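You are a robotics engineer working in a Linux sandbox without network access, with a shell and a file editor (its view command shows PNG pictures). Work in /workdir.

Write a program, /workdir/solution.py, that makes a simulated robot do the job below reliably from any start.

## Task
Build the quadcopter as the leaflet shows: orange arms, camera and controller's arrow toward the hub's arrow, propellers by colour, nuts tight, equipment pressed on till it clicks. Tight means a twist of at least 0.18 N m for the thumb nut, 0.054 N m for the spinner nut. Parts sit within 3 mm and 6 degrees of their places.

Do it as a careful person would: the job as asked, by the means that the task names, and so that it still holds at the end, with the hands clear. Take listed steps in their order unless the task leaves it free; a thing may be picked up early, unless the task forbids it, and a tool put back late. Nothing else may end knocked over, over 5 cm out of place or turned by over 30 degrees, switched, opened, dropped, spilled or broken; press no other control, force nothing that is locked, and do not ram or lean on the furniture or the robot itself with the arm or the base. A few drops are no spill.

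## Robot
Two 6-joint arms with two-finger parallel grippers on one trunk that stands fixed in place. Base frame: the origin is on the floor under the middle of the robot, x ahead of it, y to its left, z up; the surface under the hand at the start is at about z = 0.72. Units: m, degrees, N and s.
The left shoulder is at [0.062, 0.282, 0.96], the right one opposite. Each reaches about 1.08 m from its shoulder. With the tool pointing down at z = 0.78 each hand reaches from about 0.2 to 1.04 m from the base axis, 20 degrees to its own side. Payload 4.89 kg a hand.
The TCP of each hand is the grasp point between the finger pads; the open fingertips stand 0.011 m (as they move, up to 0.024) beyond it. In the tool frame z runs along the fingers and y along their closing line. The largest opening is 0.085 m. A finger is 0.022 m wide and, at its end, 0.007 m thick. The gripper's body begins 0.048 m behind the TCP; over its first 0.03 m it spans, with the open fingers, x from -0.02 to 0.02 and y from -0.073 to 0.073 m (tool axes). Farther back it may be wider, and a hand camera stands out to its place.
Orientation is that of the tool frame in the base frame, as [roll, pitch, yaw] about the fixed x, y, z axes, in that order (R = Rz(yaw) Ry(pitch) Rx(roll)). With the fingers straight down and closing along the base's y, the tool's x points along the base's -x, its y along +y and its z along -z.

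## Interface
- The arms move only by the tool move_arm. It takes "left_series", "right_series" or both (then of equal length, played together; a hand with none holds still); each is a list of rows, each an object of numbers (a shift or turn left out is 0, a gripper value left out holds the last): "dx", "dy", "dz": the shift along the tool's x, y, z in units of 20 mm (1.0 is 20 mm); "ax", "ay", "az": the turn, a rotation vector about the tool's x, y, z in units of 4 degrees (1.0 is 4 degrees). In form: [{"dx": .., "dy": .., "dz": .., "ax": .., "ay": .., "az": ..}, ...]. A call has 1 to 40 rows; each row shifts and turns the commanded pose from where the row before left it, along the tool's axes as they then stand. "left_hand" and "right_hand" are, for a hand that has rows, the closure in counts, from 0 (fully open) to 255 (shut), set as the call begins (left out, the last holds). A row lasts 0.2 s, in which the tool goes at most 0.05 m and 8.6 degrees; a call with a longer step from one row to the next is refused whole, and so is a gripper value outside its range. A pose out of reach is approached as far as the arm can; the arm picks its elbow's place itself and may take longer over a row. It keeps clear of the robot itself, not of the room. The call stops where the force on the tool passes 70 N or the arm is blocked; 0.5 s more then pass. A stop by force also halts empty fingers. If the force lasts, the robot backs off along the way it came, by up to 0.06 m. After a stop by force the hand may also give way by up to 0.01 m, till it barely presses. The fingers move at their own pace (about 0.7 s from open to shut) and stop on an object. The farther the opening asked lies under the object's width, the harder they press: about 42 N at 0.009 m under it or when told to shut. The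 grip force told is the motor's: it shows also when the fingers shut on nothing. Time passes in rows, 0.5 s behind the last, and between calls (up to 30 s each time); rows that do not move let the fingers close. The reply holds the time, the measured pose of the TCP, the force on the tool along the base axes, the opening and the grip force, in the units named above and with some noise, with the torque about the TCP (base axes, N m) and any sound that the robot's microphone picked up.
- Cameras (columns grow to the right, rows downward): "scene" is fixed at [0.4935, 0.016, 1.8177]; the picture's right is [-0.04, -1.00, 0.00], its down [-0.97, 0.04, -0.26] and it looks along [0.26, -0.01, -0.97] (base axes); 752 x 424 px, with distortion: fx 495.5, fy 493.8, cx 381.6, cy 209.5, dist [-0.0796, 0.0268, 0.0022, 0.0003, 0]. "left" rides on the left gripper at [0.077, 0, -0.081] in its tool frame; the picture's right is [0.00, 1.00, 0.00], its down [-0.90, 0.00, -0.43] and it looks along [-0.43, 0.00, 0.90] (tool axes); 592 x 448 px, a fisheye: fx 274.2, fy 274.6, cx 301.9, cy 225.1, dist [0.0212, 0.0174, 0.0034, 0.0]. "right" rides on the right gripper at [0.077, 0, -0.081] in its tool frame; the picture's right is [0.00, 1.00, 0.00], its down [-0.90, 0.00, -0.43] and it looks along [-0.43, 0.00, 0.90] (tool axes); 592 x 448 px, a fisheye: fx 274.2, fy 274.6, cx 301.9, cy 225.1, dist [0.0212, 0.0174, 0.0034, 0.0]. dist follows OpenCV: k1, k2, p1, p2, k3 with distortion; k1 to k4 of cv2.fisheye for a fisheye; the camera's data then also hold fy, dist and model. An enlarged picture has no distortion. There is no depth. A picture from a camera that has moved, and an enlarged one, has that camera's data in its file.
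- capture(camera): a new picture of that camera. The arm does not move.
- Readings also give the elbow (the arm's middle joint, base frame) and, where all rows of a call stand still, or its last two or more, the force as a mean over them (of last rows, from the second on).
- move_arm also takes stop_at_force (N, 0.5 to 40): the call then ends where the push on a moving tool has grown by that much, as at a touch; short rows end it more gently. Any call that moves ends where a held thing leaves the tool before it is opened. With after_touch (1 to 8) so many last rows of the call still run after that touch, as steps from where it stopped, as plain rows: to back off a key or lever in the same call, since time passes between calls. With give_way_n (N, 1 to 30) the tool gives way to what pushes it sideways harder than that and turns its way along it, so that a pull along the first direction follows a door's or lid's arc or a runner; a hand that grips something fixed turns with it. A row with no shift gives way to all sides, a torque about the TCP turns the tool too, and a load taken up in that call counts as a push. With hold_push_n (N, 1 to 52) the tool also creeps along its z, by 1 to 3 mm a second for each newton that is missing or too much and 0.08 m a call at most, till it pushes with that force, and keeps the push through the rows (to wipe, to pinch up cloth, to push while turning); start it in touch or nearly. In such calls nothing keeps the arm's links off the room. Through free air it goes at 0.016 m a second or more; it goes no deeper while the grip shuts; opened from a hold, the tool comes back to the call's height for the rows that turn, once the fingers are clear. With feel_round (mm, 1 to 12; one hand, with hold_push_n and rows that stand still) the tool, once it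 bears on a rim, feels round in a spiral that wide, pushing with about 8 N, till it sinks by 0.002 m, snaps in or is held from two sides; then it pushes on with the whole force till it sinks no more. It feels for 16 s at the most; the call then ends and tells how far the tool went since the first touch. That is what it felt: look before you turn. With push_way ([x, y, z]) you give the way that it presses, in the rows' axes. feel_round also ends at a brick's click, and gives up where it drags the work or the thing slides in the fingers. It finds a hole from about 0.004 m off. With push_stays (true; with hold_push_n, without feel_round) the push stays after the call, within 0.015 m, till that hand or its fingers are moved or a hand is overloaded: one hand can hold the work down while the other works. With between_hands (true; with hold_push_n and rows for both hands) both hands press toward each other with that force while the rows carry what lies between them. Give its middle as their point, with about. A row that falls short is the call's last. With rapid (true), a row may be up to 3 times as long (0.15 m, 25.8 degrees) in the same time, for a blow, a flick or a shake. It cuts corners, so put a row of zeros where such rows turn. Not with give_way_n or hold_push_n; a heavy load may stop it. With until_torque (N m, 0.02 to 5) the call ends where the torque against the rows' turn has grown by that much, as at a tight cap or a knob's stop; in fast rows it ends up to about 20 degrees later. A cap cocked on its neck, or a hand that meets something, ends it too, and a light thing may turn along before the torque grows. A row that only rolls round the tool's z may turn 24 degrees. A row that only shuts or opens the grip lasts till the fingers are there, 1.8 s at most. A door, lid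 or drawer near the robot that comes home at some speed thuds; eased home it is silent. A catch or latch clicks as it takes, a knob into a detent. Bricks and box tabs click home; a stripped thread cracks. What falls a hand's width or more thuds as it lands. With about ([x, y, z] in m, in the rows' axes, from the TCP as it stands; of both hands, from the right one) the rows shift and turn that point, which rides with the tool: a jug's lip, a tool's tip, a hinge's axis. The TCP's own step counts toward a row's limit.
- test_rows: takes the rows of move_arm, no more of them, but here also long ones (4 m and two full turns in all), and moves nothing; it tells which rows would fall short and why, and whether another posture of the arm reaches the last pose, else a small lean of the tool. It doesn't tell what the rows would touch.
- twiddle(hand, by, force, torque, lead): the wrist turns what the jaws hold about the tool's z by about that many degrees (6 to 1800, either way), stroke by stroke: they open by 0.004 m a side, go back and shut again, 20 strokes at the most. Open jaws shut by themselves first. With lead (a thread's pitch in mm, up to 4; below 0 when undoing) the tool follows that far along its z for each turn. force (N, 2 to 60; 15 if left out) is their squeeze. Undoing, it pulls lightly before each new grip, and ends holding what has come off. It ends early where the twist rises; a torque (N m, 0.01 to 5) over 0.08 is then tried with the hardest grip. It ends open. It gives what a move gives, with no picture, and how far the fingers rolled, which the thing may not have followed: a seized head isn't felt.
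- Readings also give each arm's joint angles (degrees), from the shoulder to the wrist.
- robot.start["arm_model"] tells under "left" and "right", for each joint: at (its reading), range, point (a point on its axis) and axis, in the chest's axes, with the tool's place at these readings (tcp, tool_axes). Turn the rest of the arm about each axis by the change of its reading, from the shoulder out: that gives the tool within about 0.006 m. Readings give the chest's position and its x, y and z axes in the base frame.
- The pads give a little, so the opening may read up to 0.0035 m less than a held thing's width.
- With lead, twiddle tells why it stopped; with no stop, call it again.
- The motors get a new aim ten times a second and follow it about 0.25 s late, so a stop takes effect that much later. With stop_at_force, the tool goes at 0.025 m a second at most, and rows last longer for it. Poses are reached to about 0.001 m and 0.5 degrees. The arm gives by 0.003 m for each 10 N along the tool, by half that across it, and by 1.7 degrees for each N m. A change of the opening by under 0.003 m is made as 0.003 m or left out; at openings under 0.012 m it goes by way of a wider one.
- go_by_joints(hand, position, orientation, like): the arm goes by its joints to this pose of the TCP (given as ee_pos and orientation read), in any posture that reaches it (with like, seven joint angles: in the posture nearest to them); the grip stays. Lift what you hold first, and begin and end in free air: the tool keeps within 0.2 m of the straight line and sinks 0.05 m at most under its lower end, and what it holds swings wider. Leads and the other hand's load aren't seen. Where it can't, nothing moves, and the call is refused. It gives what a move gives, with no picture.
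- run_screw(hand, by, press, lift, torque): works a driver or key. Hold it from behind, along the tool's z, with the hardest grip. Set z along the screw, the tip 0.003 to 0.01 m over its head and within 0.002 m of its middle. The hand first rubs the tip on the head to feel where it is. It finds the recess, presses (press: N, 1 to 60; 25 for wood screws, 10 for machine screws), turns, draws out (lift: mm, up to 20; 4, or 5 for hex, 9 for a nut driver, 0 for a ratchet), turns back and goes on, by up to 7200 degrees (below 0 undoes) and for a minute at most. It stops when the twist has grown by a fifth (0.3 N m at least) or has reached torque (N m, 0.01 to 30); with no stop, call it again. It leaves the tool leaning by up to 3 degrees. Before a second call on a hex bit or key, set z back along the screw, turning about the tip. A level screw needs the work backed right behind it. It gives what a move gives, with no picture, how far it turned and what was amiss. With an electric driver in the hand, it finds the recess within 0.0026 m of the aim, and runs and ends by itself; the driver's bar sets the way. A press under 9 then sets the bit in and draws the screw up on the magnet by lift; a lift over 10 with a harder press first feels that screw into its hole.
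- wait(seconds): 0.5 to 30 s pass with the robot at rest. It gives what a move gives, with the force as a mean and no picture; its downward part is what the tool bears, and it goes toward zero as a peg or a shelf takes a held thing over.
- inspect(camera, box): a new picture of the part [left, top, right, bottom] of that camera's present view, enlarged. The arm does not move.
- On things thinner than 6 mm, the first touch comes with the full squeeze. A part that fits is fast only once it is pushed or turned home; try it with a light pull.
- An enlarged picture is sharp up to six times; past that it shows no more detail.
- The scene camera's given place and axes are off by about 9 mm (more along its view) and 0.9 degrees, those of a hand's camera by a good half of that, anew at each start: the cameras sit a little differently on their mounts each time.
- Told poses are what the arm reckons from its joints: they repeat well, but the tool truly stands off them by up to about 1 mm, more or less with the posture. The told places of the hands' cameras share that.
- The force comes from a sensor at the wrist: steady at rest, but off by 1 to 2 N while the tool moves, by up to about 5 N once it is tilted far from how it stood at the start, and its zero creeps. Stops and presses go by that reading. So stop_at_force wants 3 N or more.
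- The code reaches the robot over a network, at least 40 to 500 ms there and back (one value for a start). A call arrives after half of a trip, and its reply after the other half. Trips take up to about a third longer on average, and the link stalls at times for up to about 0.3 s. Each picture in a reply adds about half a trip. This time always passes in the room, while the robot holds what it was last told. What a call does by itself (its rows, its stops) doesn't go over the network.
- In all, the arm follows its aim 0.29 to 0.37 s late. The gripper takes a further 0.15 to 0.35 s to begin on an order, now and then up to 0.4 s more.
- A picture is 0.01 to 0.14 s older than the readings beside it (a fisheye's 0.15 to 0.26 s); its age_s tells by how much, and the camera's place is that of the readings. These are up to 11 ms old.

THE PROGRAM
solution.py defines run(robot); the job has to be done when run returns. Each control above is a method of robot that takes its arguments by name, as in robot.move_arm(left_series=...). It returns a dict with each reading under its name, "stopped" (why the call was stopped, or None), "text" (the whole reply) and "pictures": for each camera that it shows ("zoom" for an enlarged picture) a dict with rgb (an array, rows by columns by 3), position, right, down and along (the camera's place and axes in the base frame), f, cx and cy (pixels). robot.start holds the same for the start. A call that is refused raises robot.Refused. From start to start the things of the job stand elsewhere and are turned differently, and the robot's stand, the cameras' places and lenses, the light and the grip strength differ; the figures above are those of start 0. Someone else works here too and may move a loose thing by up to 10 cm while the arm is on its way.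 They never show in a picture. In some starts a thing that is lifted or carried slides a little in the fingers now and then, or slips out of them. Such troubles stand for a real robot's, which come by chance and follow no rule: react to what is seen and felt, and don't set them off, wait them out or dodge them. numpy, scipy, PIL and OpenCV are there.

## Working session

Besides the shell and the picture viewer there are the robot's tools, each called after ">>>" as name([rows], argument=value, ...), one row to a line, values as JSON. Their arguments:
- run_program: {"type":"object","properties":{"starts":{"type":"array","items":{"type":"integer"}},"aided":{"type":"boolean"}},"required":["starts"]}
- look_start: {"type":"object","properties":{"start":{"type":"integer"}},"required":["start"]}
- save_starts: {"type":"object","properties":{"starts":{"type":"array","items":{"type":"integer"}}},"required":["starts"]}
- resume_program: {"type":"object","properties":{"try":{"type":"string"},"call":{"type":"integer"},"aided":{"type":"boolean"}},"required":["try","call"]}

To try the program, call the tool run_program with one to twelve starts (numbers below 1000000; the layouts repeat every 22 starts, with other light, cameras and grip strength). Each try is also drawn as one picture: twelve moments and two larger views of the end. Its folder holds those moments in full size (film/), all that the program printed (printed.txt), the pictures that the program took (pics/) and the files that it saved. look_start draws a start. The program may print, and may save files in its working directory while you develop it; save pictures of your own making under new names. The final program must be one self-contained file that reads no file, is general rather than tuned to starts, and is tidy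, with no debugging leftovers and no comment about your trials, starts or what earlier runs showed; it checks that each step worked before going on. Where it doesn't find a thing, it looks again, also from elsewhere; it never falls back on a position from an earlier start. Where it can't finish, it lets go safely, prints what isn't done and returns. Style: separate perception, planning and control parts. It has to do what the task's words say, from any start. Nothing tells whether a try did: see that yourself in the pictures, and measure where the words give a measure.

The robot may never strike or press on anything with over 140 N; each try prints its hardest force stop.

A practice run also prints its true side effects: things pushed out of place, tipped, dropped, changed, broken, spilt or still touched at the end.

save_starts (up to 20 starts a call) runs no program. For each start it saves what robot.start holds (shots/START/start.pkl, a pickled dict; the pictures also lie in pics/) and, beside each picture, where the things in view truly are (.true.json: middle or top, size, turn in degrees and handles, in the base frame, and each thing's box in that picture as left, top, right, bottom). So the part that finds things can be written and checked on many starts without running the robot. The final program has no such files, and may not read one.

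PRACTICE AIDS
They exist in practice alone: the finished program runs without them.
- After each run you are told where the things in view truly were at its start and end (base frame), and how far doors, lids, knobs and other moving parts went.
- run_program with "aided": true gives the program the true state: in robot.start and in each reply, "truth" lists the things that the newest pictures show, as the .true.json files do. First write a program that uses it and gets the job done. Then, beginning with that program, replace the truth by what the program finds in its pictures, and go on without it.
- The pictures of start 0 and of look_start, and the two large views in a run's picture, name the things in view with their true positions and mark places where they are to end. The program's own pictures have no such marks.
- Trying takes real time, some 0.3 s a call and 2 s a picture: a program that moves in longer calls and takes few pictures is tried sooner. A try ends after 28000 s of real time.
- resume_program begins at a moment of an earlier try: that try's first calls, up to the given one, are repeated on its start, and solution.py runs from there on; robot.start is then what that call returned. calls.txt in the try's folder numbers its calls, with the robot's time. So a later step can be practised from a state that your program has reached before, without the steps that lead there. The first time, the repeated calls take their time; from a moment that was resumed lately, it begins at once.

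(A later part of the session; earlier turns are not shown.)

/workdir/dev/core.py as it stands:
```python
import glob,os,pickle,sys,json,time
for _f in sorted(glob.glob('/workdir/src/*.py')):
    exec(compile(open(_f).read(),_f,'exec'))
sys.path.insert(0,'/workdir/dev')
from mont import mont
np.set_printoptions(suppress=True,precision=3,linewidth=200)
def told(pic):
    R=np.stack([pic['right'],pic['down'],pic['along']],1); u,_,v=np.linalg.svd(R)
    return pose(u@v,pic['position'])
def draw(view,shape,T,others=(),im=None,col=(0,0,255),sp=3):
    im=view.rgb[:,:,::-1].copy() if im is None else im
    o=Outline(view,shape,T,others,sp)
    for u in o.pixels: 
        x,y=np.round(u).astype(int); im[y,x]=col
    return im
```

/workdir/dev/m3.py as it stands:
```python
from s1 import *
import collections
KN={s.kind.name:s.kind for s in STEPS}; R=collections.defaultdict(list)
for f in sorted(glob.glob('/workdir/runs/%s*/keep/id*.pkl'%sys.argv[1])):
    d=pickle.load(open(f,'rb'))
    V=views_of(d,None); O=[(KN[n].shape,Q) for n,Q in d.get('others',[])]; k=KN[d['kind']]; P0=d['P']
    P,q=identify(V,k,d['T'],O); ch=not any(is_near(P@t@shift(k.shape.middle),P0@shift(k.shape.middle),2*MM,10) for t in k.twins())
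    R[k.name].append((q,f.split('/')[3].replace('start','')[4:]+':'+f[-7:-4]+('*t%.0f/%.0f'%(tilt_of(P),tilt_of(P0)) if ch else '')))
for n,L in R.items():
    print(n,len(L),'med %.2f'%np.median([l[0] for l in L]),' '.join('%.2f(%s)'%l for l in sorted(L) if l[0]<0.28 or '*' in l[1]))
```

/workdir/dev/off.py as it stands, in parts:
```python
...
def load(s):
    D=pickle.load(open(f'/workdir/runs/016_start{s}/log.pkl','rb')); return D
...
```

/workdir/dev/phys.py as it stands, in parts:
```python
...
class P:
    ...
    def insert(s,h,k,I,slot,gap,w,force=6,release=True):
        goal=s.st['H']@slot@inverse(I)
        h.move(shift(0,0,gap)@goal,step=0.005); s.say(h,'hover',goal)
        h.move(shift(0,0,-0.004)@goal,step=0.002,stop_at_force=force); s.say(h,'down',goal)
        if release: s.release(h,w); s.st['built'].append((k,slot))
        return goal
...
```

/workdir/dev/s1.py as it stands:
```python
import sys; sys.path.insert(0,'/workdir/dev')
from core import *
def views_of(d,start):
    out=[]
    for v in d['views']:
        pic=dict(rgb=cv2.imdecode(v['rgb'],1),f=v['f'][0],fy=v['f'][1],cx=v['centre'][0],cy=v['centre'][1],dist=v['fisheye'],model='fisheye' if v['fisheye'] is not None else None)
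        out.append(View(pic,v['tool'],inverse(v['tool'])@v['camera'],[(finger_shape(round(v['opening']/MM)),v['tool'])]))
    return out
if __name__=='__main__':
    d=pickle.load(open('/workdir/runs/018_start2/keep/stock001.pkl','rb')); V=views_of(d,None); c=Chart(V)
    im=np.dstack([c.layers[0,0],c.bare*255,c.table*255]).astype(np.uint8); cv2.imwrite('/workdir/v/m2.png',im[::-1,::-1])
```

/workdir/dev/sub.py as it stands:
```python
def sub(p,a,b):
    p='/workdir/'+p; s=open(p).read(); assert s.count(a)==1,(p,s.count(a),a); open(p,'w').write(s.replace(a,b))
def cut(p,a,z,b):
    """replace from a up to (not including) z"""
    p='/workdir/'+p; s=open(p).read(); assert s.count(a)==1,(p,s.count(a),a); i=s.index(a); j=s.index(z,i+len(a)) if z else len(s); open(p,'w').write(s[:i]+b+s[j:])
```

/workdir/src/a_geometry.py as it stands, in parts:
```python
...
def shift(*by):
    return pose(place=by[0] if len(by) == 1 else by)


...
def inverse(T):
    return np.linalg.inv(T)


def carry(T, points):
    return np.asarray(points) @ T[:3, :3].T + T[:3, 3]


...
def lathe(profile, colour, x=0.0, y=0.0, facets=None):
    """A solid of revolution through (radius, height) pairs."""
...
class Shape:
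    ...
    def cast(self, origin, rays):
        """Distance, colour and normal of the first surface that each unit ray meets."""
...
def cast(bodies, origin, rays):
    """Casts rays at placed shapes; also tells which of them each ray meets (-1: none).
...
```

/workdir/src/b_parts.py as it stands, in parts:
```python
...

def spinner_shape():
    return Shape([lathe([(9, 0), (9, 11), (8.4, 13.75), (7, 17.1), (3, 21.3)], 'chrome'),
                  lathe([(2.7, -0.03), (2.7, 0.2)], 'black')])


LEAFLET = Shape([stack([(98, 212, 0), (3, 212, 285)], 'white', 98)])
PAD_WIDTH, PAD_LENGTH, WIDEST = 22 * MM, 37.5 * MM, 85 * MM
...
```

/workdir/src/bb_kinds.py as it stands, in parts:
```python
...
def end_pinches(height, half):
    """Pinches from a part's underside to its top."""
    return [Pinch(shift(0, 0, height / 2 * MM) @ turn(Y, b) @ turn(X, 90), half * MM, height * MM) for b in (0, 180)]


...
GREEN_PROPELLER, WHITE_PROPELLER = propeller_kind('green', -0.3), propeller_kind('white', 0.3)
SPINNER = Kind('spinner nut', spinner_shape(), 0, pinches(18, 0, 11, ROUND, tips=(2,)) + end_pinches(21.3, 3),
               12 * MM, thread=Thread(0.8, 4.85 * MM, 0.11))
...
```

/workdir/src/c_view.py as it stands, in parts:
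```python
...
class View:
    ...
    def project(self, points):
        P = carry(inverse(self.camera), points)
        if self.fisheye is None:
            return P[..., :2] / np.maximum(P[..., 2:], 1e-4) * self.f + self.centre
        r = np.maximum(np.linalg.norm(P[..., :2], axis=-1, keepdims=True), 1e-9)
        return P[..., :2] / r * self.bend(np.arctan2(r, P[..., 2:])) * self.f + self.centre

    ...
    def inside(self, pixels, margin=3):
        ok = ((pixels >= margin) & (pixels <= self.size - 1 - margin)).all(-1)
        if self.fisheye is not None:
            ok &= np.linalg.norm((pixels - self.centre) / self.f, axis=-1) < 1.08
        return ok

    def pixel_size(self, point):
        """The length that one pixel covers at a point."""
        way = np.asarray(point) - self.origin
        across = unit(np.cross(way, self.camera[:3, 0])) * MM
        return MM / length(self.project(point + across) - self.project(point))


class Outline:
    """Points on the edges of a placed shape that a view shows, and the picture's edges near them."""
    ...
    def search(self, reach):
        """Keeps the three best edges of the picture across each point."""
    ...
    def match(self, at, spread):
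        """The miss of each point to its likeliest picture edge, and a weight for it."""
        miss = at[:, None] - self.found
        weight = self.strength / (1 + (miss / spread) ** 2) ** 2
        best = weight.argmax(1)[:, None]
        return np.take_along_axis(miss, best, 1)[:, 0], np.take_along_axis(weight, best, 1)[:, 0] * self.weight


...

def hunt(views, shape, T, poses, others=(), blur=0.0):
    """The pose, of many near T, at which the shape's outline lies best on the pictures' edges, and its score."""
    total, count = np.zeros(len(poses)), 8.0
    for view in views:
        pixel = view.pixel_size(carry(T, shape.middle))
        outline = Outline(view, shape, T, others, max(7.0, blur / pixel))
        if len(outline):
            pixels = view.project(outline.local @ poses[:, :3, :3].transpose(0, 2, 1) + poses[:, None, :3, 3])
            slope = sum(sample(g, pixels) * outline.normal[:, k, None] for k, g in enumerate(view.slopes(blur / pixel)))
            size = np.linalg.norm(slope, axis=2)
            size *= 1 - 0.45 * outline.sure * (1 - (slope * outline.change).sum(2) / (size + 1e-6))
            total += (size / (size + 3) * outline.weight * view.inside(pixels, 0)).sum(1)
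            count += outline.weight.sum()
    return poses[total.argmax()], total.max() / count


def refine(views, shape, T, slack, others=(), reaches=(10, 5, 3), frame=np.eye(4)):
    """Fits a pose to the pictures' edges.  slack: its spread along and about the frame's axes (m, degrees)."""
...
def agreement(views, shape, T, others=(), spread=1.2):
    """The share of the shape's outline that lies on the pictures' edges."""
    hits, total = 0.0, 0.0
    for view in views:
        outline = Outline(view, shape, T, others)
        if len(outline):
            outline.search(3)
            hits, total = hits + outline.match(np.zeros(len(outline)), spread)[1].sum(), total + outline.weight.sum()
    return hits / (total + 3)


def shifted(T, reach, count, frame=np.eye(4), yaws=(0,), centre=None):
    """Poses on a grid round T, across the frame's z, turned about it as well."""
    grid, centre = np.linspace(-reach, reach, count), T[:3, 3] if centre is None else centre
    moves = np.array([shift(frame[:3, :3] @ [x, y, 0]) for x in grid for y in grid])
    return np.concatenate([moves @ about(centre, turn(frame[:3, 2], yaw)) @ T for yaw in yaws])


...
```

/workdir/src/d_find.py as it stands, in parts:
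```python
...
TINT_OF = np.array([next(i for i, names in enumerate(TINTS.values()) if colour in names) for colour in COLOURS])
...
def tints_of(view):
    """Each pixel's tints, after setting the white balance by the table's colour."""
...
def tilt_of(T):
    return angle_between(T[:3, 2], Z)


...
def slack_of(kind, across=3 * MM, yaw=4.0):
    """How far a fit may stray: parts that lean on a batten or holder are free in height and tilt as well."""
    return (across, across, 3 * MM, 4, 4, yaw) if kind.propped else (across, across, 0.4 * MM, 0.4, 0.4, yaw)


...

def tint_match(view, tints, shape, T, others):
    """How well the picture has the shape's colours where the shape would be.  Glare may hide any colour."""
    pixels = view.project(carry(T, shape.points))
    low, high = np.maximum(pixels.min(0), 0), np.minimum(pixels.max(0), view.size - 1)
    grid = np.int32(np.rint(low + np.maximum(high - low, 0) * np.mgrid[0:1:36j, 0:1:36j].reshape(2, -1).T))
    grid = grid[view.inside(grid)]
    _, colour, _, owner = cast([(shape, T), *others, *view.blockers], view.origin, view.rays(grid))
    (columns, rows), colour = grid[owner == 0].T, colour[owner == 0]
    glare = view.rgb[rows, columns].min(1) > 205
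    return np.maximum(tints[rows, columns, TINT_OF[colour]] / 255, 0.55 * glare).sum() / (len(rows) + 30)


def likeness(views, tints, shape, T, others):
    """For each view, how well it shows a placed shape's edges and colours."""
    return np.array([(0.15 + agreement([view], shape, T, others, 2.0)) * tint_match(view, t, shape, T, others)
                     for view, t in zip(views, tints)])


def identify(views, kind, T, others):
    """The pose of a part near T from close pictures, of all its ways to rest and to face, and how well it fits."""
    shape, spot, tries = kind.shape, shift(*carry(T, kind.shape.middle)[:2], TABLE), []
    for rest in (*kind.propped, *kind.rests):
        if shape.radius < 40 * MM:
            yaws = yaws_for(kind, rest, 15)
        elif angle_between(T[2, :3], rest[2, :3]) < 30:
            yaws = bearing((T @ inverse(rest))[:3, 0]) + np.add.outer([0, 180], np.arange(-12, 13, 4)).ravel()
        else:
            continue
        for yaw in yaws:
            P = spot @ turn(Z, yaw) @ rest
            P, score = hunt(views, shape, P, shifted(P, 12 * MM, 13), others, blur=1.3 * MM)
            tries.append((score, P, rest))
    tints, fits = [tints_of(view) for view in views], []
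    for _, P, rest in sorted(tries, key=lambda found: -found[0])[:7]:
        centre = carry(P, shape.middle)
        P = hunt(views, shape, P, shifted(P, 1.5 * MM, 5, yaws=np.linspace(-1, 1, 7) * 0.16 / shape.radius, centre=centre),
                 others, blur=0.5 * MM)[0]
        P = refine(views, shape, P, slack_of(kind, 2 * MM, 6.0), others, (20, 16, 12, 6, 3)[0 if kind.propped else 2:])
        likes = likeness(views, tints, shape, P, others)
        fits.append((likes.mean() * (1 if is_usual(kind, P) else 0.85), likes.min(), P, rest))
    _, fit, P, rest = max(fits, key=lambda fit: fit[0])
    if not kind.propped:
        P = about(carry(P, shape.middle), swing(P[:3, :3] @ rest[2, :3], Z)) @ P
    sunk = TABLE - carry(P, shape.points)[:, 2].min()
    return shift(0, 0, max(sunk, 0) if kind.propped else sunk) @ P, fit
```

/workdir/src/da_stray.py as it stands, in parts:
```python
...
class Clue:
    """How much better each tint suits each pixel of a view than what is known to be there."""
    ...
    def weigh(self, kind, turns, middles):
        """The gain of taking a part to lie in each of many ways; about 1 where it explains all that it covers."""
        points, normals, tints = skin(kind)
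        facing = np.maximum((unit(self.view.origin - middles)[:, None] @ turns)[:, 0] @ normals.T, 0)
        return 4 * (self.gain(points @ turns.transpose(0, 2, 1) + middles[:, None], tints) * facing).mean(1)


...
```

View /workdir/v/m.png

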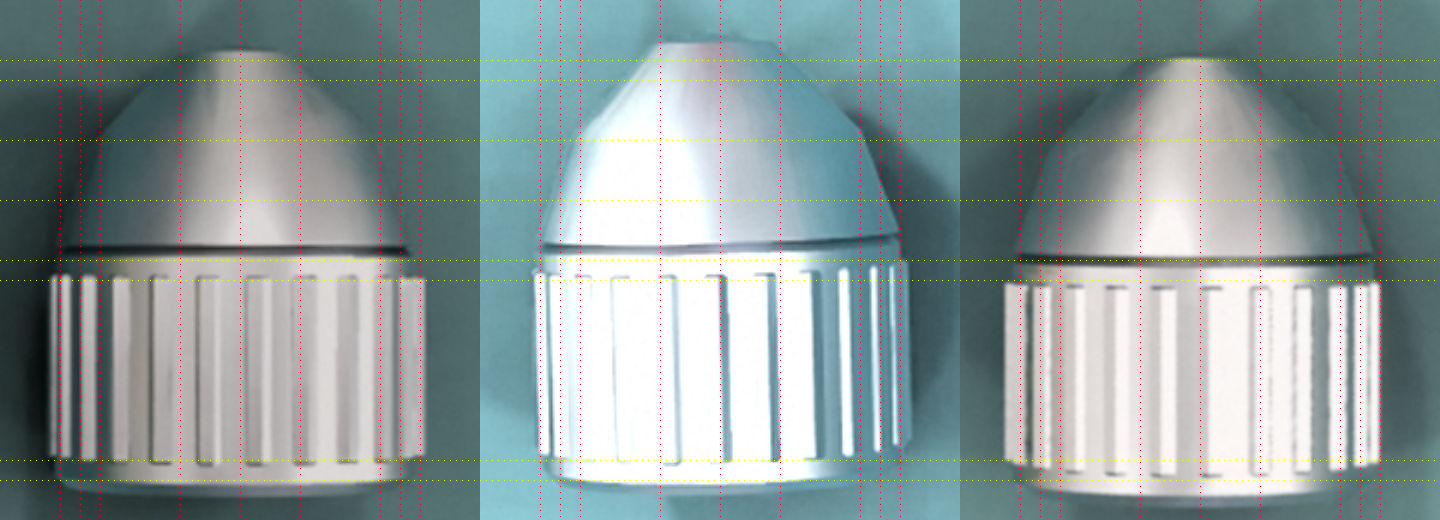

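```bash
cd /workdir/dev && cat > sp2.py <<'E'
from s1 import *
D=[pickle.load(open(f,'rb')) for f in sorted(glob.glob('/workdir/runs/020*/keep/id*.pkl'))]; D=[(views_of(d,None),d['P']) for d in D if d['kind']=='spinner nut']
print(len(D))
H=lathe([(2.7, -0.03), (2.7, 0.2)], 'black')
V=dict(old=SPINNER.shape.solids,
 a=[lathe([(8.3,0),(9,.7),(9,12),(7,18),(3,22)],'chrome'),H],
 b=[lathe([(8.3,0),(9.15,1),(9.15,10.7),(9,12),(7,18),(3,22)],'chrome'),H],
 c=[lathe([(8.3,0),(9,.7),(9,12),(7,18),(3,22)],'chrome'),lathe([(9.02,11.6),(9.02,12)],'black'),H],
 d=[lathe([(8.3,0),(9,.7),(9,11.6)],'chrome'),lathe([(9,12),(7,18),(3,22)],'chrome'),lathe([(8.5,11.6),(8.5,12)],'black'),H],
 e=[lathe([(8.4,0),(9,.6),(9,11.4),(8.6,12)],'chrome'),lathe([(9,12),(7,18),(3,22)],'chrome'),H],
 f=[lathe([(8.4,0),(9,.6),(9,12),(7,17.6),(3,21.8)],'chrome'),H])
for n,sol in V.items():
    S=Shape(sol); R={0:[],90:[]}; M={0:[],90:[]}
    for vs,P in D:
        k=90*int(round(tilt_of(P)/90))
        if k>90: continue
        T=refine(vs,S,P,slack_of(SPINNER,2*MM,6),(),(12,6,3)); R[k].append([agreement([v],S,T,(),2.0) for v in vs]); M[k].append((T[:3,3]-P[:3,3])[2]*1000)
    print(n,*['t%d n%d mean %.3f p10 %.3f dz %.2f |'%(k,len(r),np.mean(np.concatenate(r)),np.percentile(np.concatenate(r),10),np.mean(M[k])) for k,r in R.items()])
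E
python3 sp2.py
```

```text
41
old t0 n21 mean 0.406 p10 0.236 dz 0.37 | t90 n20 mean 0.366 p10 0.238 dz -0.18 |
a t0 n21 mean 0.408 p10 0.182 dz -0.11 | t90 n20 mean 0.311 p10 0.224 dz 0.14 |
b t0 n21 mean 0.394 p10 0.206 dz -0.12 | t90 n20 mean 0.305 p10 0.213 dz 0.14 |
c t0 n21 mean 0.393 p10 0.258 dz -0.19 | t90 n20 mean 0.417 p10 0.291 dz 0.24 |
d t0 n21 mean 0.432 p10 0.237 dz -0.01 | t90 n20 mean 0.425 p10 0.302 dz 0.31 |
e t0 n21 mean 0.422 p10 0.298 dz -0.16 | t90 n20 mean 0.404 p10 0.255 dz 0.11 |
f t0 n21 mean 0.419 p10 0.245 dz 0.02 | t90 n20 mean 0.349 p10 0.227 dz 0.08 |
```

```bash
cd /workdir && python3 - <<'E'
import sys; sys.path.insert(0,'dev')
from sub import *
cut('src/b_parts.py',"def spinner_shape():","LEAFLET =",'''def spinner_shape():
    return Shape([lathe([(8.4, 0), (9, 0.6), (9, 11.5)], 'chrome'), lathe([(8.5, 11.5), (8.5, 11.9)], 'black'),
                  lathe([(9, 11.9), (7, 17.7), (3, 21.8)], 'chrome'), lathe([(2.7, -0.03), (2.7, 0.2)], 'black')])


''')
sub('src/bb_kinds.py',"end_pinches(21.3, 3)","end_pinches(21.8, 3)")
sub('src/c_view.py','''    """The share of the shape's outline that lies on the pictures' edges."""
    hits, total = 0.0, 0.0
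    for view in views:
        outline = Outline(view, shape, T, others)
        if len(outline):
            outline.search(3)
            hits, total = hits + outline.match(np.zeros(len(outline)), spread)[1].sum(), total + outline.weight.sum()
''','''    """The share of the shape's outline that lies on the pictures' edges, within some pixels or a fifth of a millimetre."""
    hits, total = 0.0, 0.0
    for view in views:
        outline, near = Outline(view, shape, T, others), max(spread, 0.2 * MM / view.pixel_size(carry(T, shape.middle)))
        if len(outline):
            outline.search(max(round(1.5 * near), 3))
            hits, total = hits + outline.match(np.zeros(len(outline)), near)[1].sum(), total + outline.weight.sum()
''')
E
cd dev; python3 - <<'E'
from core import *
print([(round(tilt_of(R)),round(R[2,3]*1000,1)) for R in SPINNER.rests])
E
(timeout 560 python3 m3.py 020_start[51] > /tmp/a.txt & timeout 560 python3 m3.py 019 > /tmp/b.txt; wait); cat /tmp/a.txt; echo; cat /tmp/b.txt
```

```text
[(0, np.float64(0.0)), (45, np.float64(6.0)), (90, np.float64(9.0)), (180, np.float64(21.8))]
black arm 16 med 0.61 0.07(18:011)
hub 16 med 0.68 0.10(18:013)
orange arm 14 med 0.66 
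top deck 16 med 0.75 0.07(1:050)
thumb nut 21 med 0.50 0.00(18:123) 0.00(18:127) 0.14(13:077) 0.18(18:080)
camera 9 med 0.60 
battery 9 med 0.63 0.15(13:075)
controller 6 med 0.76 
canopy 6 med 0.69 
mast 10 med 0.47 0.25(15:125)
green propeller 10 med 0.63 0.00(15:142)
white propeller 9 med 0.67 
spinner nut 41 med 0.33 0.04(5:231*t45/0) 0.17(5:200*t45/90) 0.18(15:231*t45/90) 0.19(13:204*t45/90) 0.20(13:200*t45/90) 0.20(5:220*t45/90) 0.20(13:206*t45/90) 0.20(15:208*t45/90) 0.21(13:108*t45/90) 0.21(12:202*t45/90) 0.21(12:185*t45/90) 0.21(15:204*t45/90) 0.21(13:232) 0.22(13:228*t45/90) 0.22(5:206*t45/90) 0.23(15:227*t45/90) 0.24(13:245) 0.24(15:212) 0.26(15:222*t45/90) 0.28(5:187*t90/90)

white propeller 11 med 0.71 0.00(7:003)
battery 4 med 0.65 
hub 12 med 0.62 
orange arm 13 med 0.67 
black arm 14 med 0.62 
top deck 9 med 0.73 0.03(4:046*t7/4)
thumb nut 10 med 0.44 0.00(0:085) 0.00(4:067)
camera 6 med 0.65 
spinner nut 35 med 0.07 0.00(7:181*t90/90) 0.00(7:204*t45/180) 0.00(8:179*t90/180) 0.00(8:188*t90/90) 0.00(9:174*t45/90) 0.00(9:186*t90/90) 0.01(9:189*t45/90) 0.02(8:176*t90/90) 0.02(8:200*t45/90) 0.03(9:192*t90/180) 0.03(8:194*t90/90) 0.03(9:183*t90/90) 0.03(9:177*t90/90) 0.04(9:168*t90/90) 0.04(8:185*t45/90) 0.04(9:171*t90/90) 0.06(8:197*t45/90) 0.07(8:182*t45/180) 0.07(9:180*t90/90) 0.09(7:207*t45/90) 0.10(8:191*t90/90) 0.18(8:165*t45/90) 0.18(9:161*t45/90) 0.18(7:174*t45/90) 0.19(8:169*t45/90) 0.21(7:197*t45/90) 0.22(7:184*t45/90) 0.24(7:013*t45/90) 0.41(9:165*t0/90) 0.45(7:095*t0/180) 0.47(8:173*t0/180)
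controller 3 med 0.63 
canopy 5 med 0.63 
mast 7 med 0.51 
green propeller 6 med 0.68 
```

```bash
cd /workdir && python3 - <<'E'
import sys; sys.path.insert(0,'dev')
from sub import *
sub('src/b_parts.py',"(8.4, 0), (9, 0.6), (9, 11.5)","(8.4, 0), (9, 0.8), (9, 11.5)")
sub('src/d_find.py','''    tints, fits = [tints_of(view) for view in views], []
    for _, P, rest in sorted(tries, key=lambda found: -found[0])[:7]:
        centre = carry(P, shape.middle)
''','''    tints, fits = [tints_of(view) for view in views], []
    for rank, (_, P, rest) in enumerate(sorted(tries, key=lambda found: -found[0])):
        if rank > 5 and sum(fit[-1] is rest for fit in fits) > 1:
            continue
        centre = carry(P, shape.middle)
''')
E
cd dev; python3 - <<'E'
from core import *
for k in dict.fromkeys(s.kind for s in STEPS): print(k.name,[(round(tilt_of(R)),float(round(R[2,3]*1000,1))) for R in k.rests])
E
(timeout 560 python3 m3.py 020_start[51] > /tmp/a.txt & timeout 560 python3 m3.py 019 > /tmp/b.txt; wait); cat /tmp/a.txt; echo; cat /tmp/b.txt
```

```text
hub [(0, 0.0)]
orange arm [(11, -16.8), (90, 9.4), (90, 9.4)]
black arm [(11, -16.8), (90, 9.4), (90, 9.4)]
top deck [(0, 0.0)]
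thumb nut [(0, 0.0), (90, 13.1), (180, 12.8)]
camera [(0, 0.0), (29, 4.1), (45, 7.2), (45, 7.2), (45, 5.8), (90, 11.0), (90, 11.0), (90, 9.0), (90, 19.8), (135, 22.5), (135, 22.5), (135, 21.1), (180, 21.8)]
battery [(0, 0.0), (89, 15.0), (180, 22.0)]
controller [(0, 0.0), (90, 14.0), (90, 14.0), (90, 14.0), (90, 14.0), (179, 14.9)]
canopy [(0, 0.0), (90, 21.9), (137, 29.3), (180, 28.2)]
mast [(0, 0.0), (83, 10.3), (180, 51.9)]
green propeller [(0, 0.0), (71, 7.0), (112, 10.9), (180, 10.9)]
white propeller [(0, 0.0), (71, 7.0), (112, 10.9), (180, 10.9)]
spinner nut [(0, 0.0), (90, 9.0), (180, 21.8)]
black arm 16 med 0.61 0.07(18:011)
hub 16 med 0.68 0.10(18:013)
orange arm 14 med 0.66 
top deck 16 med 0.75 0.07(1:050)
thumb nut 21 med 0.50 0.00(18:123) 0.00(18:127) 0.14(13:077) 0.18(18:080)
camera 9 med 0.60 
battery 9 med 0.63 0.15(13:075)
controller 6 med 0.76 
canopy 6 med 0.69 
mast 10 med 0.47 0.25(15:125)
green propeller 10 med 0.63 0.00(15:142)
white propeller 9 med 0.67 
spinner nut 41 med 0.40 0.06(5:231*t0/0) 0.15(13:108*t180/90) 0.17(15:208*t0/90) 0.22(13:232) 0.22(5:187*t90/90) 0.22(5:220*t90/90) 0.22(15:231*t90/90) 0.23(12:202*t90/90) 0.23(5:200*t90/90) 0.23(13:200*t90/90) 0.23(15:212) 0.24(13:245) 0.24(13:206*t90/90) 0.26(5:206*t90/90)

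white propeller 11 med 0.71 0.00(7:003)
battery 4 med 0.65 
hub 12 med 0.62 
orange arm 13 med 0.67 
black arm 14 med 0.62 
top deck 9 med 0.73 0.03(4:046*t7/4)
thumb nut 10 med 0.44 0.00(0:085) 0.00(4:067)
camera 6 med 0.65 
spinner nut 35 med 0.05 0.00(7:181*t90/90) 0.00(7:204*t0/180) 0.00(8:188*t90/90) 0.00(9:174*t90/90) 0.00(9:186*t90/90) 0.01(9:189*t90/90) 0.02(9:168*t0/90) 0.02(8:179*t90/180) 0.02(9:171*t0/90) 0.03(9:192*t90/180) 0.03(8:197*t0/90) 0.03(9:183*t90/90) 0.04(8:176*t90/90) 0.04(8:182*t180/180) 0.05(8:200*t90/90) 0.05(8:191*t90/90) 0.05(8:194*t90/90) 0.05(9:177*t90/90) 0.05(8:185*t90/90) 0.07(9:180*t180/90) 0.10(7:207*t90/90) 0.20(8:165*t0/90) 0.22(7:197*t90/90) 0.24(8:169*t90/90) 0.26(7:013*t90/90) 0.27(7:174*t90/90) 0.41(9:165*t0/90) 0.45(7:095*t0/180) 0.46(8:173*t0/180)
controller 3 med 0.63 
canopy 5 med 0.63 
mast 7 med 0.51 
green propeller 6 med 0.68 
```

```bash
cd /workdir/dev && cat > sp3.py <<'E'
from s1 import *
KN={s.kind.name:s.kind for s in STEPS}; ims=[]
for a in sys.argv[1:]:
    r,n=a.split(':'); d=pickle.load(open(f'/workdir/runs/{r[:3]}_start{r[4:]}/keep/id{n}.pkl','rb')); V=views_of(d,None); O=[(KN[n].shape,Q) for n,Q in d.get('others',[])]; k=KN[d['kind']]
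    P,q=identify(V,k,d['T'],O); tints=[tints_of(v) for v in V]
    P0=refine(V,k.shape,d['P'],slack_of(k,2*MM,6.0),O,(12,6,3))
    print(a,'q%.2f'%q,likeness(V,tints,k.shape,P,O),'old pose',likeness(V,tints,k.shape,P0,O),'agree',[round(agreement([v],k.shape,P0,O,2.),2) for v in V])
    for v in V:
        im=cv2.dilate(draw(v,k.shape,P,O,sp=2),np.ones((1,1))); c=v.project(carry(P,k.shape.middle)).astype(int); h=int(18*MM/v.pixel_size(P[:3,3])); im=cv2.copyMakeBorder(im,h,h,h,h,0)[c[1]:c[1]+2*h,c[0]:c[0]+2*h]; ims.append(cv2.resize(im,(380,380)))
while len(ims)%4: ims.append(ims[0]*0)
cv2.imwrite('/workdir/v/m.png',np.vstack([np.hstack(ims[i:i+4]) for i in range(0,len(ims),4)]))
E
python3 sp3.py 020_13:108 020_15:208 020_5:187 020_5:220 020_13:200 020_13:232
```

```text
020_13:108 q0.15 [0.275 0.151] old pose [0.419 0.374] agree [np.float64(0.39), np.float64(0.37)]
020_15:208 q0.17 [0.317 0.167] old pose [0.427 0.33 ] agree [np.float64(0.38), np.float64(0.24)]
020_5:187 q0.22 [0.207 0.276] old pose [0.516 0.561] agree [np.float64(0.47), np.float64(0.52)]
020_5:220 q0.22 [0.249 0.223] old pose [0.392 0.47 ] agree [np.float64(0.31), np.float64(0.42)]
020_13:200 q0.23 [0.242 0.221] old pose [0.486 0.421] agree [np.float64(0.42), np.float64(0.33)]
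020_13:232 q0.22 [0.206 0.47 ] old pose [0.216 0.529] agree [np.float64(0.2), np.float64(0.53)]
```

View /workdir/v/m.png

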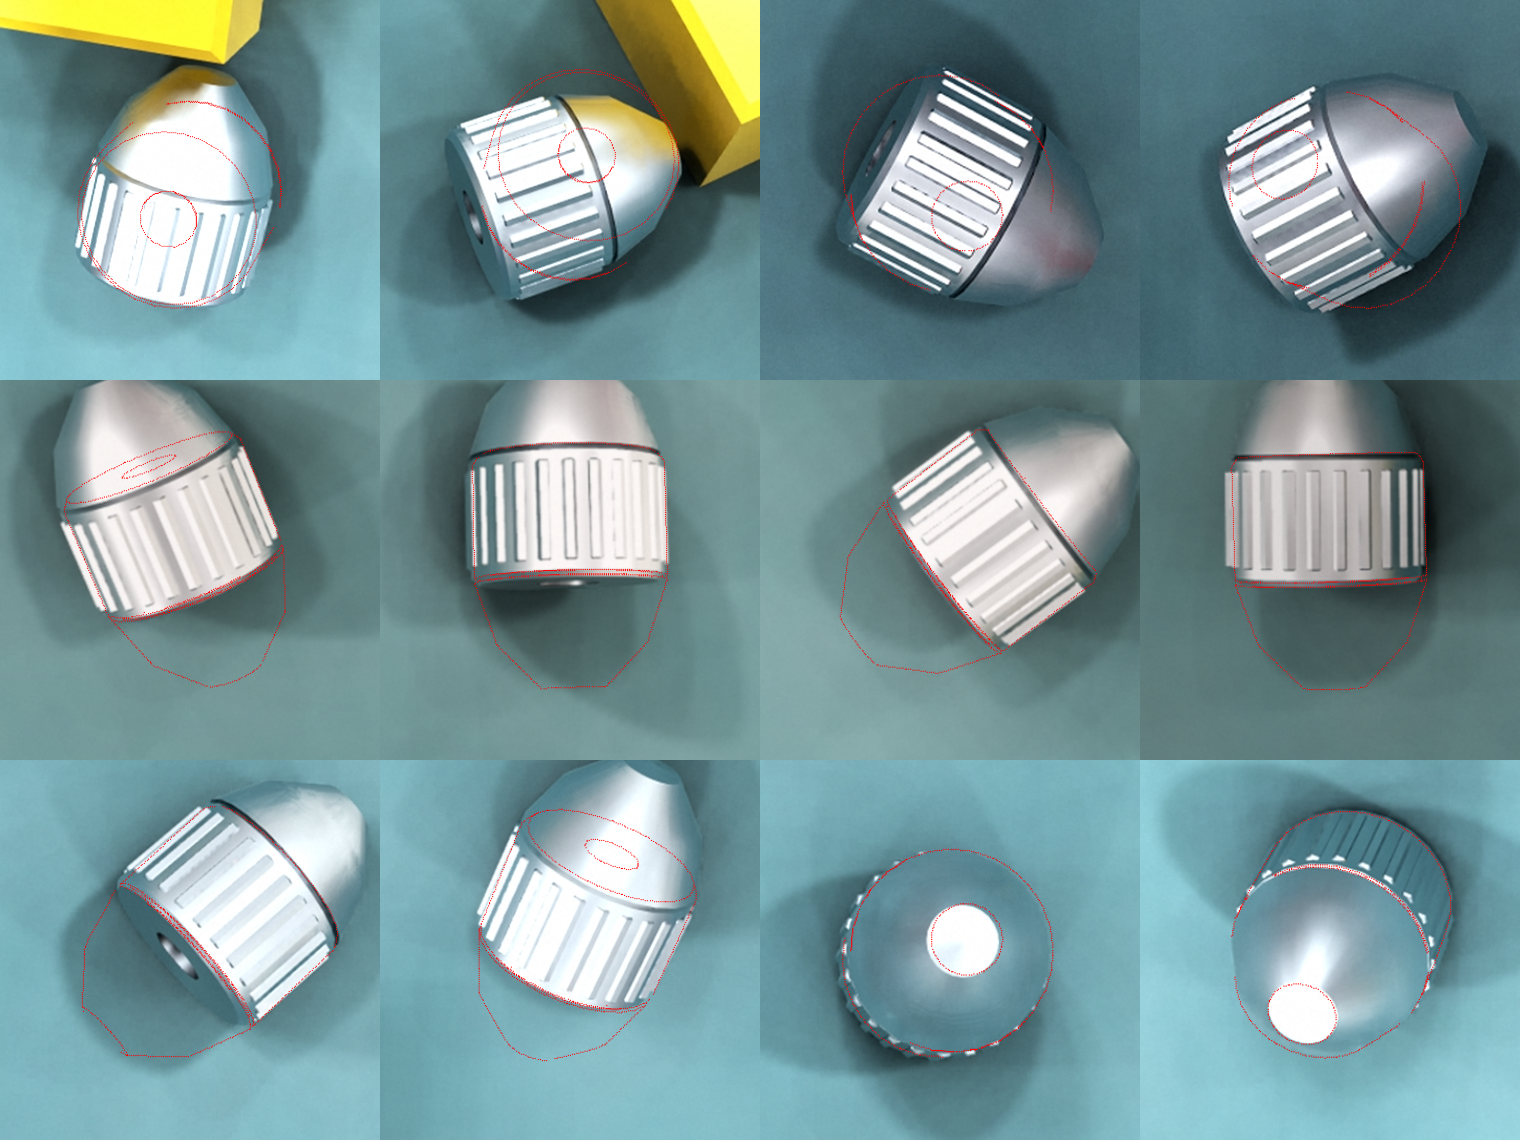

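```bash
cd /workdir && python3 - <<'E'
import sys; sys.path.insert(0,'dev')
from sub import *
sub('src/d_find.py','''    shape, spot, tries = kind.shape, shift(*carry(T, kind.shape.middle)[:2], TABLE), []
''','''    shape, spot, tries, fits = kind.shape, shift(*carry(T, kind.shape.middle)[:2], TABLE), [], []
    tints = [tints_of(view) for view in views]
''')
sub('src/d_find.py','''            tries.append((score, P, rest))
    tints, fits = [tints_of(view) for view in views], []
''','''            tries.append((score * sum(tint_match(view, t, shape, P, others) for view, t in zip(views, tints)), P, rest))
''')
E
cd dev; (timeout 570 python3 m3.py 020_start[51] > /tmp/a.txt & timeout 570 python3 m3.py 019 > /tmp/b.txt; wait); cat /tmp/a.txt; echo; cat /tmp/b.txt
```

```text
black arm 16 med 0.61 0.07(18:011*t3/3)
hub 16 med 0.68 0.10(18:013)
orange arm 14 med 0.66 
top deck 16 med 0.75 0.07(1:050)
thumb nut 21 med 0.50 0.00(18:123) 0.00(18:127) 0.14(13:077) 0.18(18:080)
camera 9 med 0.60 
battery 9 med 0.63 0.15(13:075)
controller 6 med 0.76 
canopy 6 med 0.69 
mast 10 med 0.47 0.25(15:125)
green propeller 10 med 0.63 0.00(15:142*t0/0)
white propeller 9 med 0.67 
spinner nut 41 med 0.41 0.06(5:231*t0/0) 0.19(13:108*t90/90) 0.22(13:232) 0.22(5:220*t90/90) 0.23(15:212) 0.24(13:245)

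white propeller 11 med 0.71 0.00(7:003)
battery 4 med 0.65 
hub 12 med 0.62 
orange arm 13 med 0.67 
black arm 14 med 0.61 
top deck 9 med 0.73 0.05(4:046*t9/4)
thumb nut 10 med 0.44 0.00(0:085) 0.00(4:067)
camera 6 med 0.65 
spinner nut 35 med 0.06 0.00(7:181*t90/90) 0.00(8:188*t90/90) 0.00(9:174*t90/90) 0.00(9:186*t90/90) 0.02(8:179*t90/180) 0.02(9:171*t0/90) 0.03(9:192*t90/180) 0.03(8:197*t0/90) 0.03(9:183*t90/90) 0.04(8:185*t90/90) 0.04(8:176*t90/90) 0.04(8:191*t90/90) 0.05(8:200*t90/90) 0.05(9:177*t90/90) 0.05(9:189*t90/90) 0.05(9:168*t90/90) 0.05(8:182*t90/180) 0.06(7:204*t90/180) 0.06(8:194*t90/90) 0.07(9:180*t180/90) 0.10(7:207*t90/90) 0.41(9:165*t0/90) 0.45(7:095*t0/180) 0.46(8:173*t0/180)
controller 3 med 0.63 
canopy 5 med 0.63 
mast 7 med 0.51 
green propeller 6 med 0.68 
```

```bash
cd /workdir && cp src/d_find.py /tmp/d_find.bak && cp src/c_view.py /tmp/c_view.bak && python3 - <<'E'
import sys; sys.path.insert(0,'dev')
from sub import *
sub('src/c_view.py','''def hunt(views, shape, T, poses, others=(), blur=0.0):
    """The pose, of many near T, at which the shape's outline lies best on the pictures' edges, and its score."""
''','''def hunt(views, shape, T, poses, others=(), blur=0.0, odds=1.0):
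    """The pose, of many near T, at which the shape's outline lies best on the pictures' edges, and its score.

    odds: how likely each pose is on other grounds.
    """
''')
sub('src/c_view.py',"    return poses[total.argmax()], total.max() / count\n","    best = np.argmax(total * odds)\n    return poses[best], total[best] / count\n")
sub('src/d_find.py','''    tints = [tints_of(view) for view in views]
    for rest in''','''    tints, clues = [tints_of(view) for view in views], [Clue(view, others) for view in views]
    for rest in''')
sub('src/d_find.py','''            P, score = hunt(views, shape, P, shifted(P, 12 * MM, 13), others, blur=1.3 * MM)
''','''            poses = shifted(P, 14 * MM, 15)
            gains = sum(clue.weigh(kind, poses[:, :3, :3], poses[:, :3] @ [*shape.middle, 1]) for clue in clues)
            P, score = hunt(views, shape, P, poses, others, 1.3 * MM, 0.3 + np.maximum(gains, 0))
''')
E
cd dev; (timeout 570 python3 m3.py 020_start[51] > /tmp/a.txt & timeout 570 python3 m3.py 019 > /tmp/b.txt; wait); cat /tmp/a.txt; echo; cat /tmp/b.txt | cut -c1-1000
```

```text
black arm 16 med 0.61 0.07(18:011*t10/3)
hub 16 med 0.68 0.10(18:013*t0/0)
orange arm 14 med 0.66 
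top deck 16 med 0.75 0.07(1:050)
thumb nut 21 med 0.50 0.00(18:123*t0/0) 0.00(18:127*t0/0) 0.18(13:077*t90/90) 0.18(18:080)
camera 9 med 0.60 
battery 9 med 0.63 0.16(13:075)
controller 6 med 0.76 
canopy 6 med 0.69 
mast 10 med 0.47 0.24(15:125)
green propeller 10 med 0.63 0.00(15:142*t0/0)
white propeller 9 med 0.67 
spinner nut 41 med 0.41 0.06(5:231*t0/0) 0.13(5:074*t90/0) 0.22(13:232) 0.23(15:212) 0.24(13:245)

white propeller 11 med 0.71 0.00(7:003)
battery 4 med 0.65 
hub 12 med 0.62 
orange arm 13 med 0.67 
black arm 14 med 0.61 
top deck 9 med 0.73 0.05(4:046*t9/4)
thumb nut 10 med 0.44 0.00(0:085*t0/0) 0.00(4:067*t0/0)
camera 6 med 0.65 
spinner nut 35 med 0.06 0.00(7:181*t90/90) 0.00(8:188*t90/90) 0.00(9:186*t0/90) 0.02(8:179*t90/180) 0.02(9:180*t180/90) 0.03(8:194*t90/90) 0.04(8:197*t90/90) 0.04(9:189*t90/90) 0.04(8:176*t90/90) 0.04(9:168*t90/90) 0.04(8:200*t90/90) 0.04(9:174*t0/90) 0.05(9:177*t90/90) 0.05(8:182*t90/180) 0.06(9:192*t0/180) 0.06(9:183*t0/90) 0.06(9:171*t90/90) 0.06(8:185*t90/90) 0.08(7:204*t90/180) 0.10(8:191*t90/90) 0.11(7:207*t90/90) 0.41(9:165*t0/90) 0.45(7:095*t0/180) 0.46(8:173*t0/180)
controller 3 med 0.63 
canopy 5 med 0.63 
mast 7 med 0.51 
green propeller 6 med 0.68 
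```

```bash
cd /workdir/dev && python3 sp3.py 020_5:074 020_13:232 020_15:212 020_13:245
```

```text
020_5:074 q0.13 [0.124 0.169] old pose [0.4   0.432] agree [np.float64(0.46), np.float64(0.43)]
020_13:232 q0.22 [0.206 0.47 ] old pose [0.216 0.529] agree [np.float64(0.2), np.float64(0.53)]
020_15:212 q0.23 [0.236 0.472] old pose [0.235 0.466] agree [np.float64(0.22), np.float64(0.51)]
020_13:245 q0.24 [0.226 0.426] old pose [0.242 0.518] agree [np.float64(0.24), np.float64(0.52)]
```

View /workdir/v/m.png

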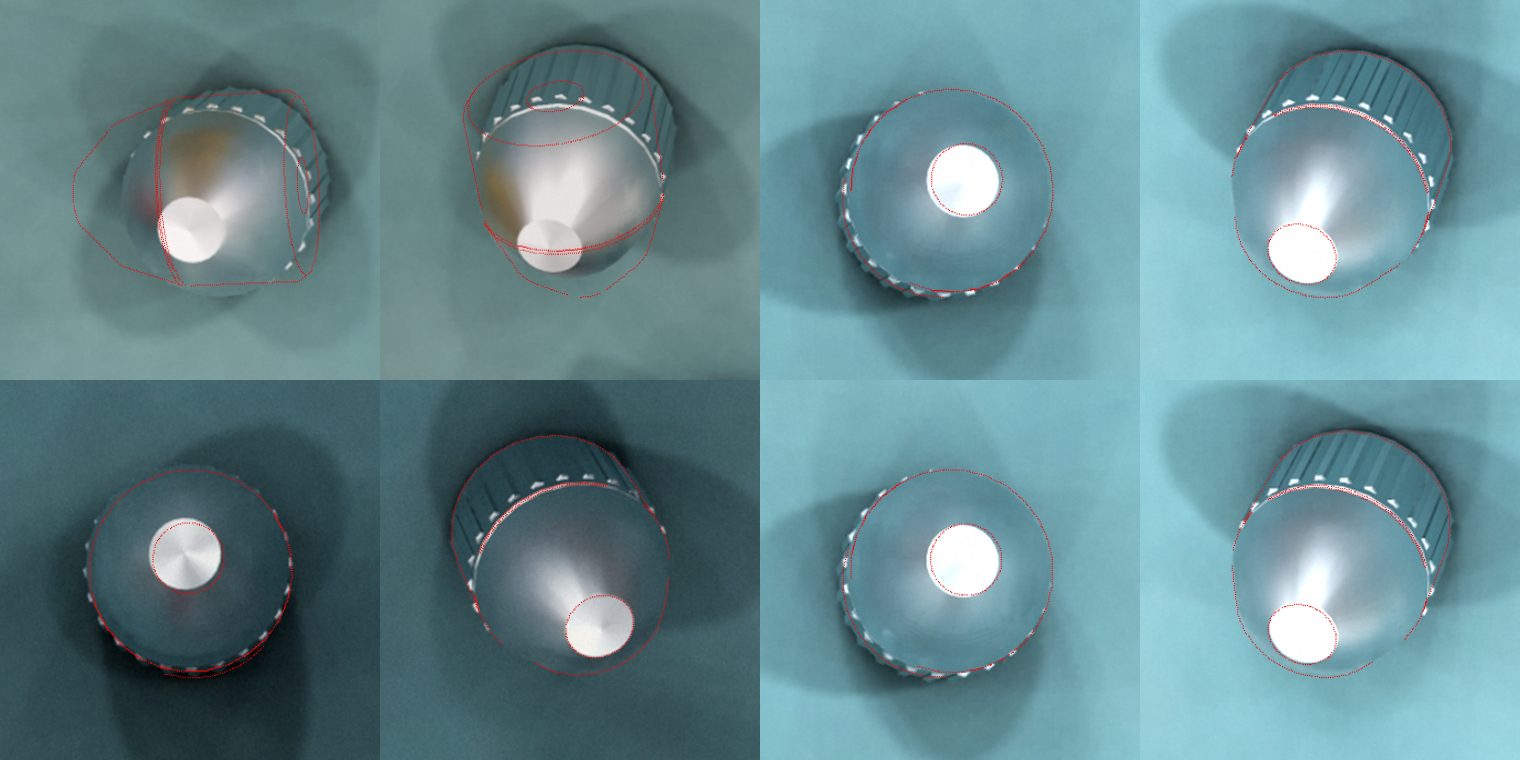

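```bash
cd /workdir && python3 - <<'E'
import sys; sys.path.insert(0,'dev')
from sub import *
cut('src/d_find.py','def tint_match(','def identify(','''def tint_match(view, tints, shape, poses, others, count=36):
    """How well the picture has the shape's colours where it would be, for some close poses.  Glare may hide any colour."""
    T = poses[len(poses) // 2]
    pixels = view.project(carry(T, shape.points))
    low, high = np.maximum(pixels.min(0), 0), np.minimum(pixels.max(0), view.size - 1)
    grid = low + np.maximum(high - low, 0) * np.indices((count, count)).reshape(2, -1).T / (count - 1)
    rays = view.rays(grid[view.inside(grid)])
    far, colour, _, owner = cast([(shape, T), *others, *view.blockers], view.origin, rays)
    points = carry(inverse(T), view.origin + rays[owner == 0] * far[owner == 0, None])
    pixels = view.project(points @ poses[:, :3, :3].transpose(0, 2, 1) + poses[:, None, :3, 3])
    columns, rows = np.moveaxis(np.int32(np.clip(pixels + 0.5, 0, view.size - 1)), -1, 0)
    glare = view.rgb[rows, columns].min(-1) > 205
    return np.maximum(tints[rows, columns, TINT_OF[colour[owner == 0]]] / 255, 0.55 * glare).sum(1) / (len(points) + count)


def likeness(views, tints, shape, T, others):
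    """For each view, how well it shows a placed shape's edges and colours."""
    return np.array([(0.15 + agreement([view], shape, T, others, 2.0)) * tint_match(view, t, shape, T[None], others)[0]
                     for view, t in zip(views, tints)])


''')
sub('src/d_find.py',"    tints, clues = [tints_of(view) for view in views], [Clue(view, others) for view in views]\n","    tints = [tints_of(view) for view in views]\n")
cut('src/d_find.py',"            gains = sum(clue.weigh","    for rank, (_, P, rest)",'''            odds = np.prod([0.1 + tint_match(view, t, shape, poses, others, 16) for view, t in zip(views, tints)], 0)
            tries.append((*hunt(views, shape, P, poses, others, 1.3 * MM, odds), rest))
''')
sub('src/d_find.py',"for rank, (_, P, rest) in enumerate(sorted(tries, key=lambda found: -found[0])):","for rank, (P, _, rest) in enumerate(sorted(tries, key=lambda found: -found[1])):")
sub('src/c_view.py',"    best = np.argmax(total * odds)\n    return poses[best], total[best] / count\n","    total *= odds / count\n    return poses[total.argmax()], total.max()\n")
E
cd dev; time (timeout 570 python3 m3.py 020_start[51] > /tmp/a.txt & timeout 570 python3 m3.py 019 > /tmp/b.txt; wait); cat /tmp/a.txt; echo; cat /tmp/b.txt | cut -c1-1000
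```

```text
black arm 16 med 0.59 0.07(18:011*t10/3)
hub 16 med 0.68 0.11(18:013*t0/0)
orange arm 14 med 0.65 
top deck 16 med 0.75 0.07(1:050*t7/5)
thumb nut 21 med 0.49 0.00(18:123*t0/0) 0.00(18:127*t0/0) 0.18(13:077*t90/90) 0.18(18:080)
camera 9 med 0.60 
battery 9 med 0.62 0.16(13:075)
controller 6 med 0.75 
canopy 6 med 0.69 
mast 10 med 0.46 0.24(15:125)
green propeller 10 med 0.63 0.00(15:142*t0/0)
white propeller 9 med 0.67 
spinner nut 41 med 0.41 0.06(5:231*t0/0) 0.21(13:232) 0.23(15:212) 0.24(13:245)

white propeller 11 med 0.70 0.00(7:003)
battery 4 med 0.64 
hub 12 med 0.61 
orange arm 13 med 0.66 
black arm 14 med 0.61 
top deck 9 med 0.73 0.05(4:046*t9/4)
thumb nut 10 med 0.44 0.00(0:085*t0/0) 0.00(4:067*t0/0)
camera 6 med 0.64 
spinner nut 35 med 0.08 0.00(7:181*t0/90) 0.00(7:204*t0/180) 0.00(8:176*t180/90) 0.00(8:188*t90/90) 0.00(8:194*t90/90) 0.00(9:171*t0/90) 0.00(9:174*t0/90) 0.00(9:177*t0/90) 0.00(9:183*t0/90) 0.01(9:186*t90/90) 0.02(8:197*t0/90) 0.02(9:192*t90/180) 0.04(8:185*t90/90) 0.04(9:189*t0/90) 0.05(8:200*t90/90) 0.05(9:168*t90/90) 0.07(8:182*t90/180) 0.08(8:191*t90/90) 0.09(9:180*t0/90) 0.11(8:179*t0/180) 0.11(7:207*t0/90) 0.40(9:165*t0/90) 0.43(7:095*t0/180) 0.46(8:173*t0/180)
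controller 3 med 0.63 
canopy 5 med 0.63 
mast 7 med 0.50 
green propeller 6 med 0.67 
real	6m54.958s
user	11m32.770s
sys	0m1.344s
```

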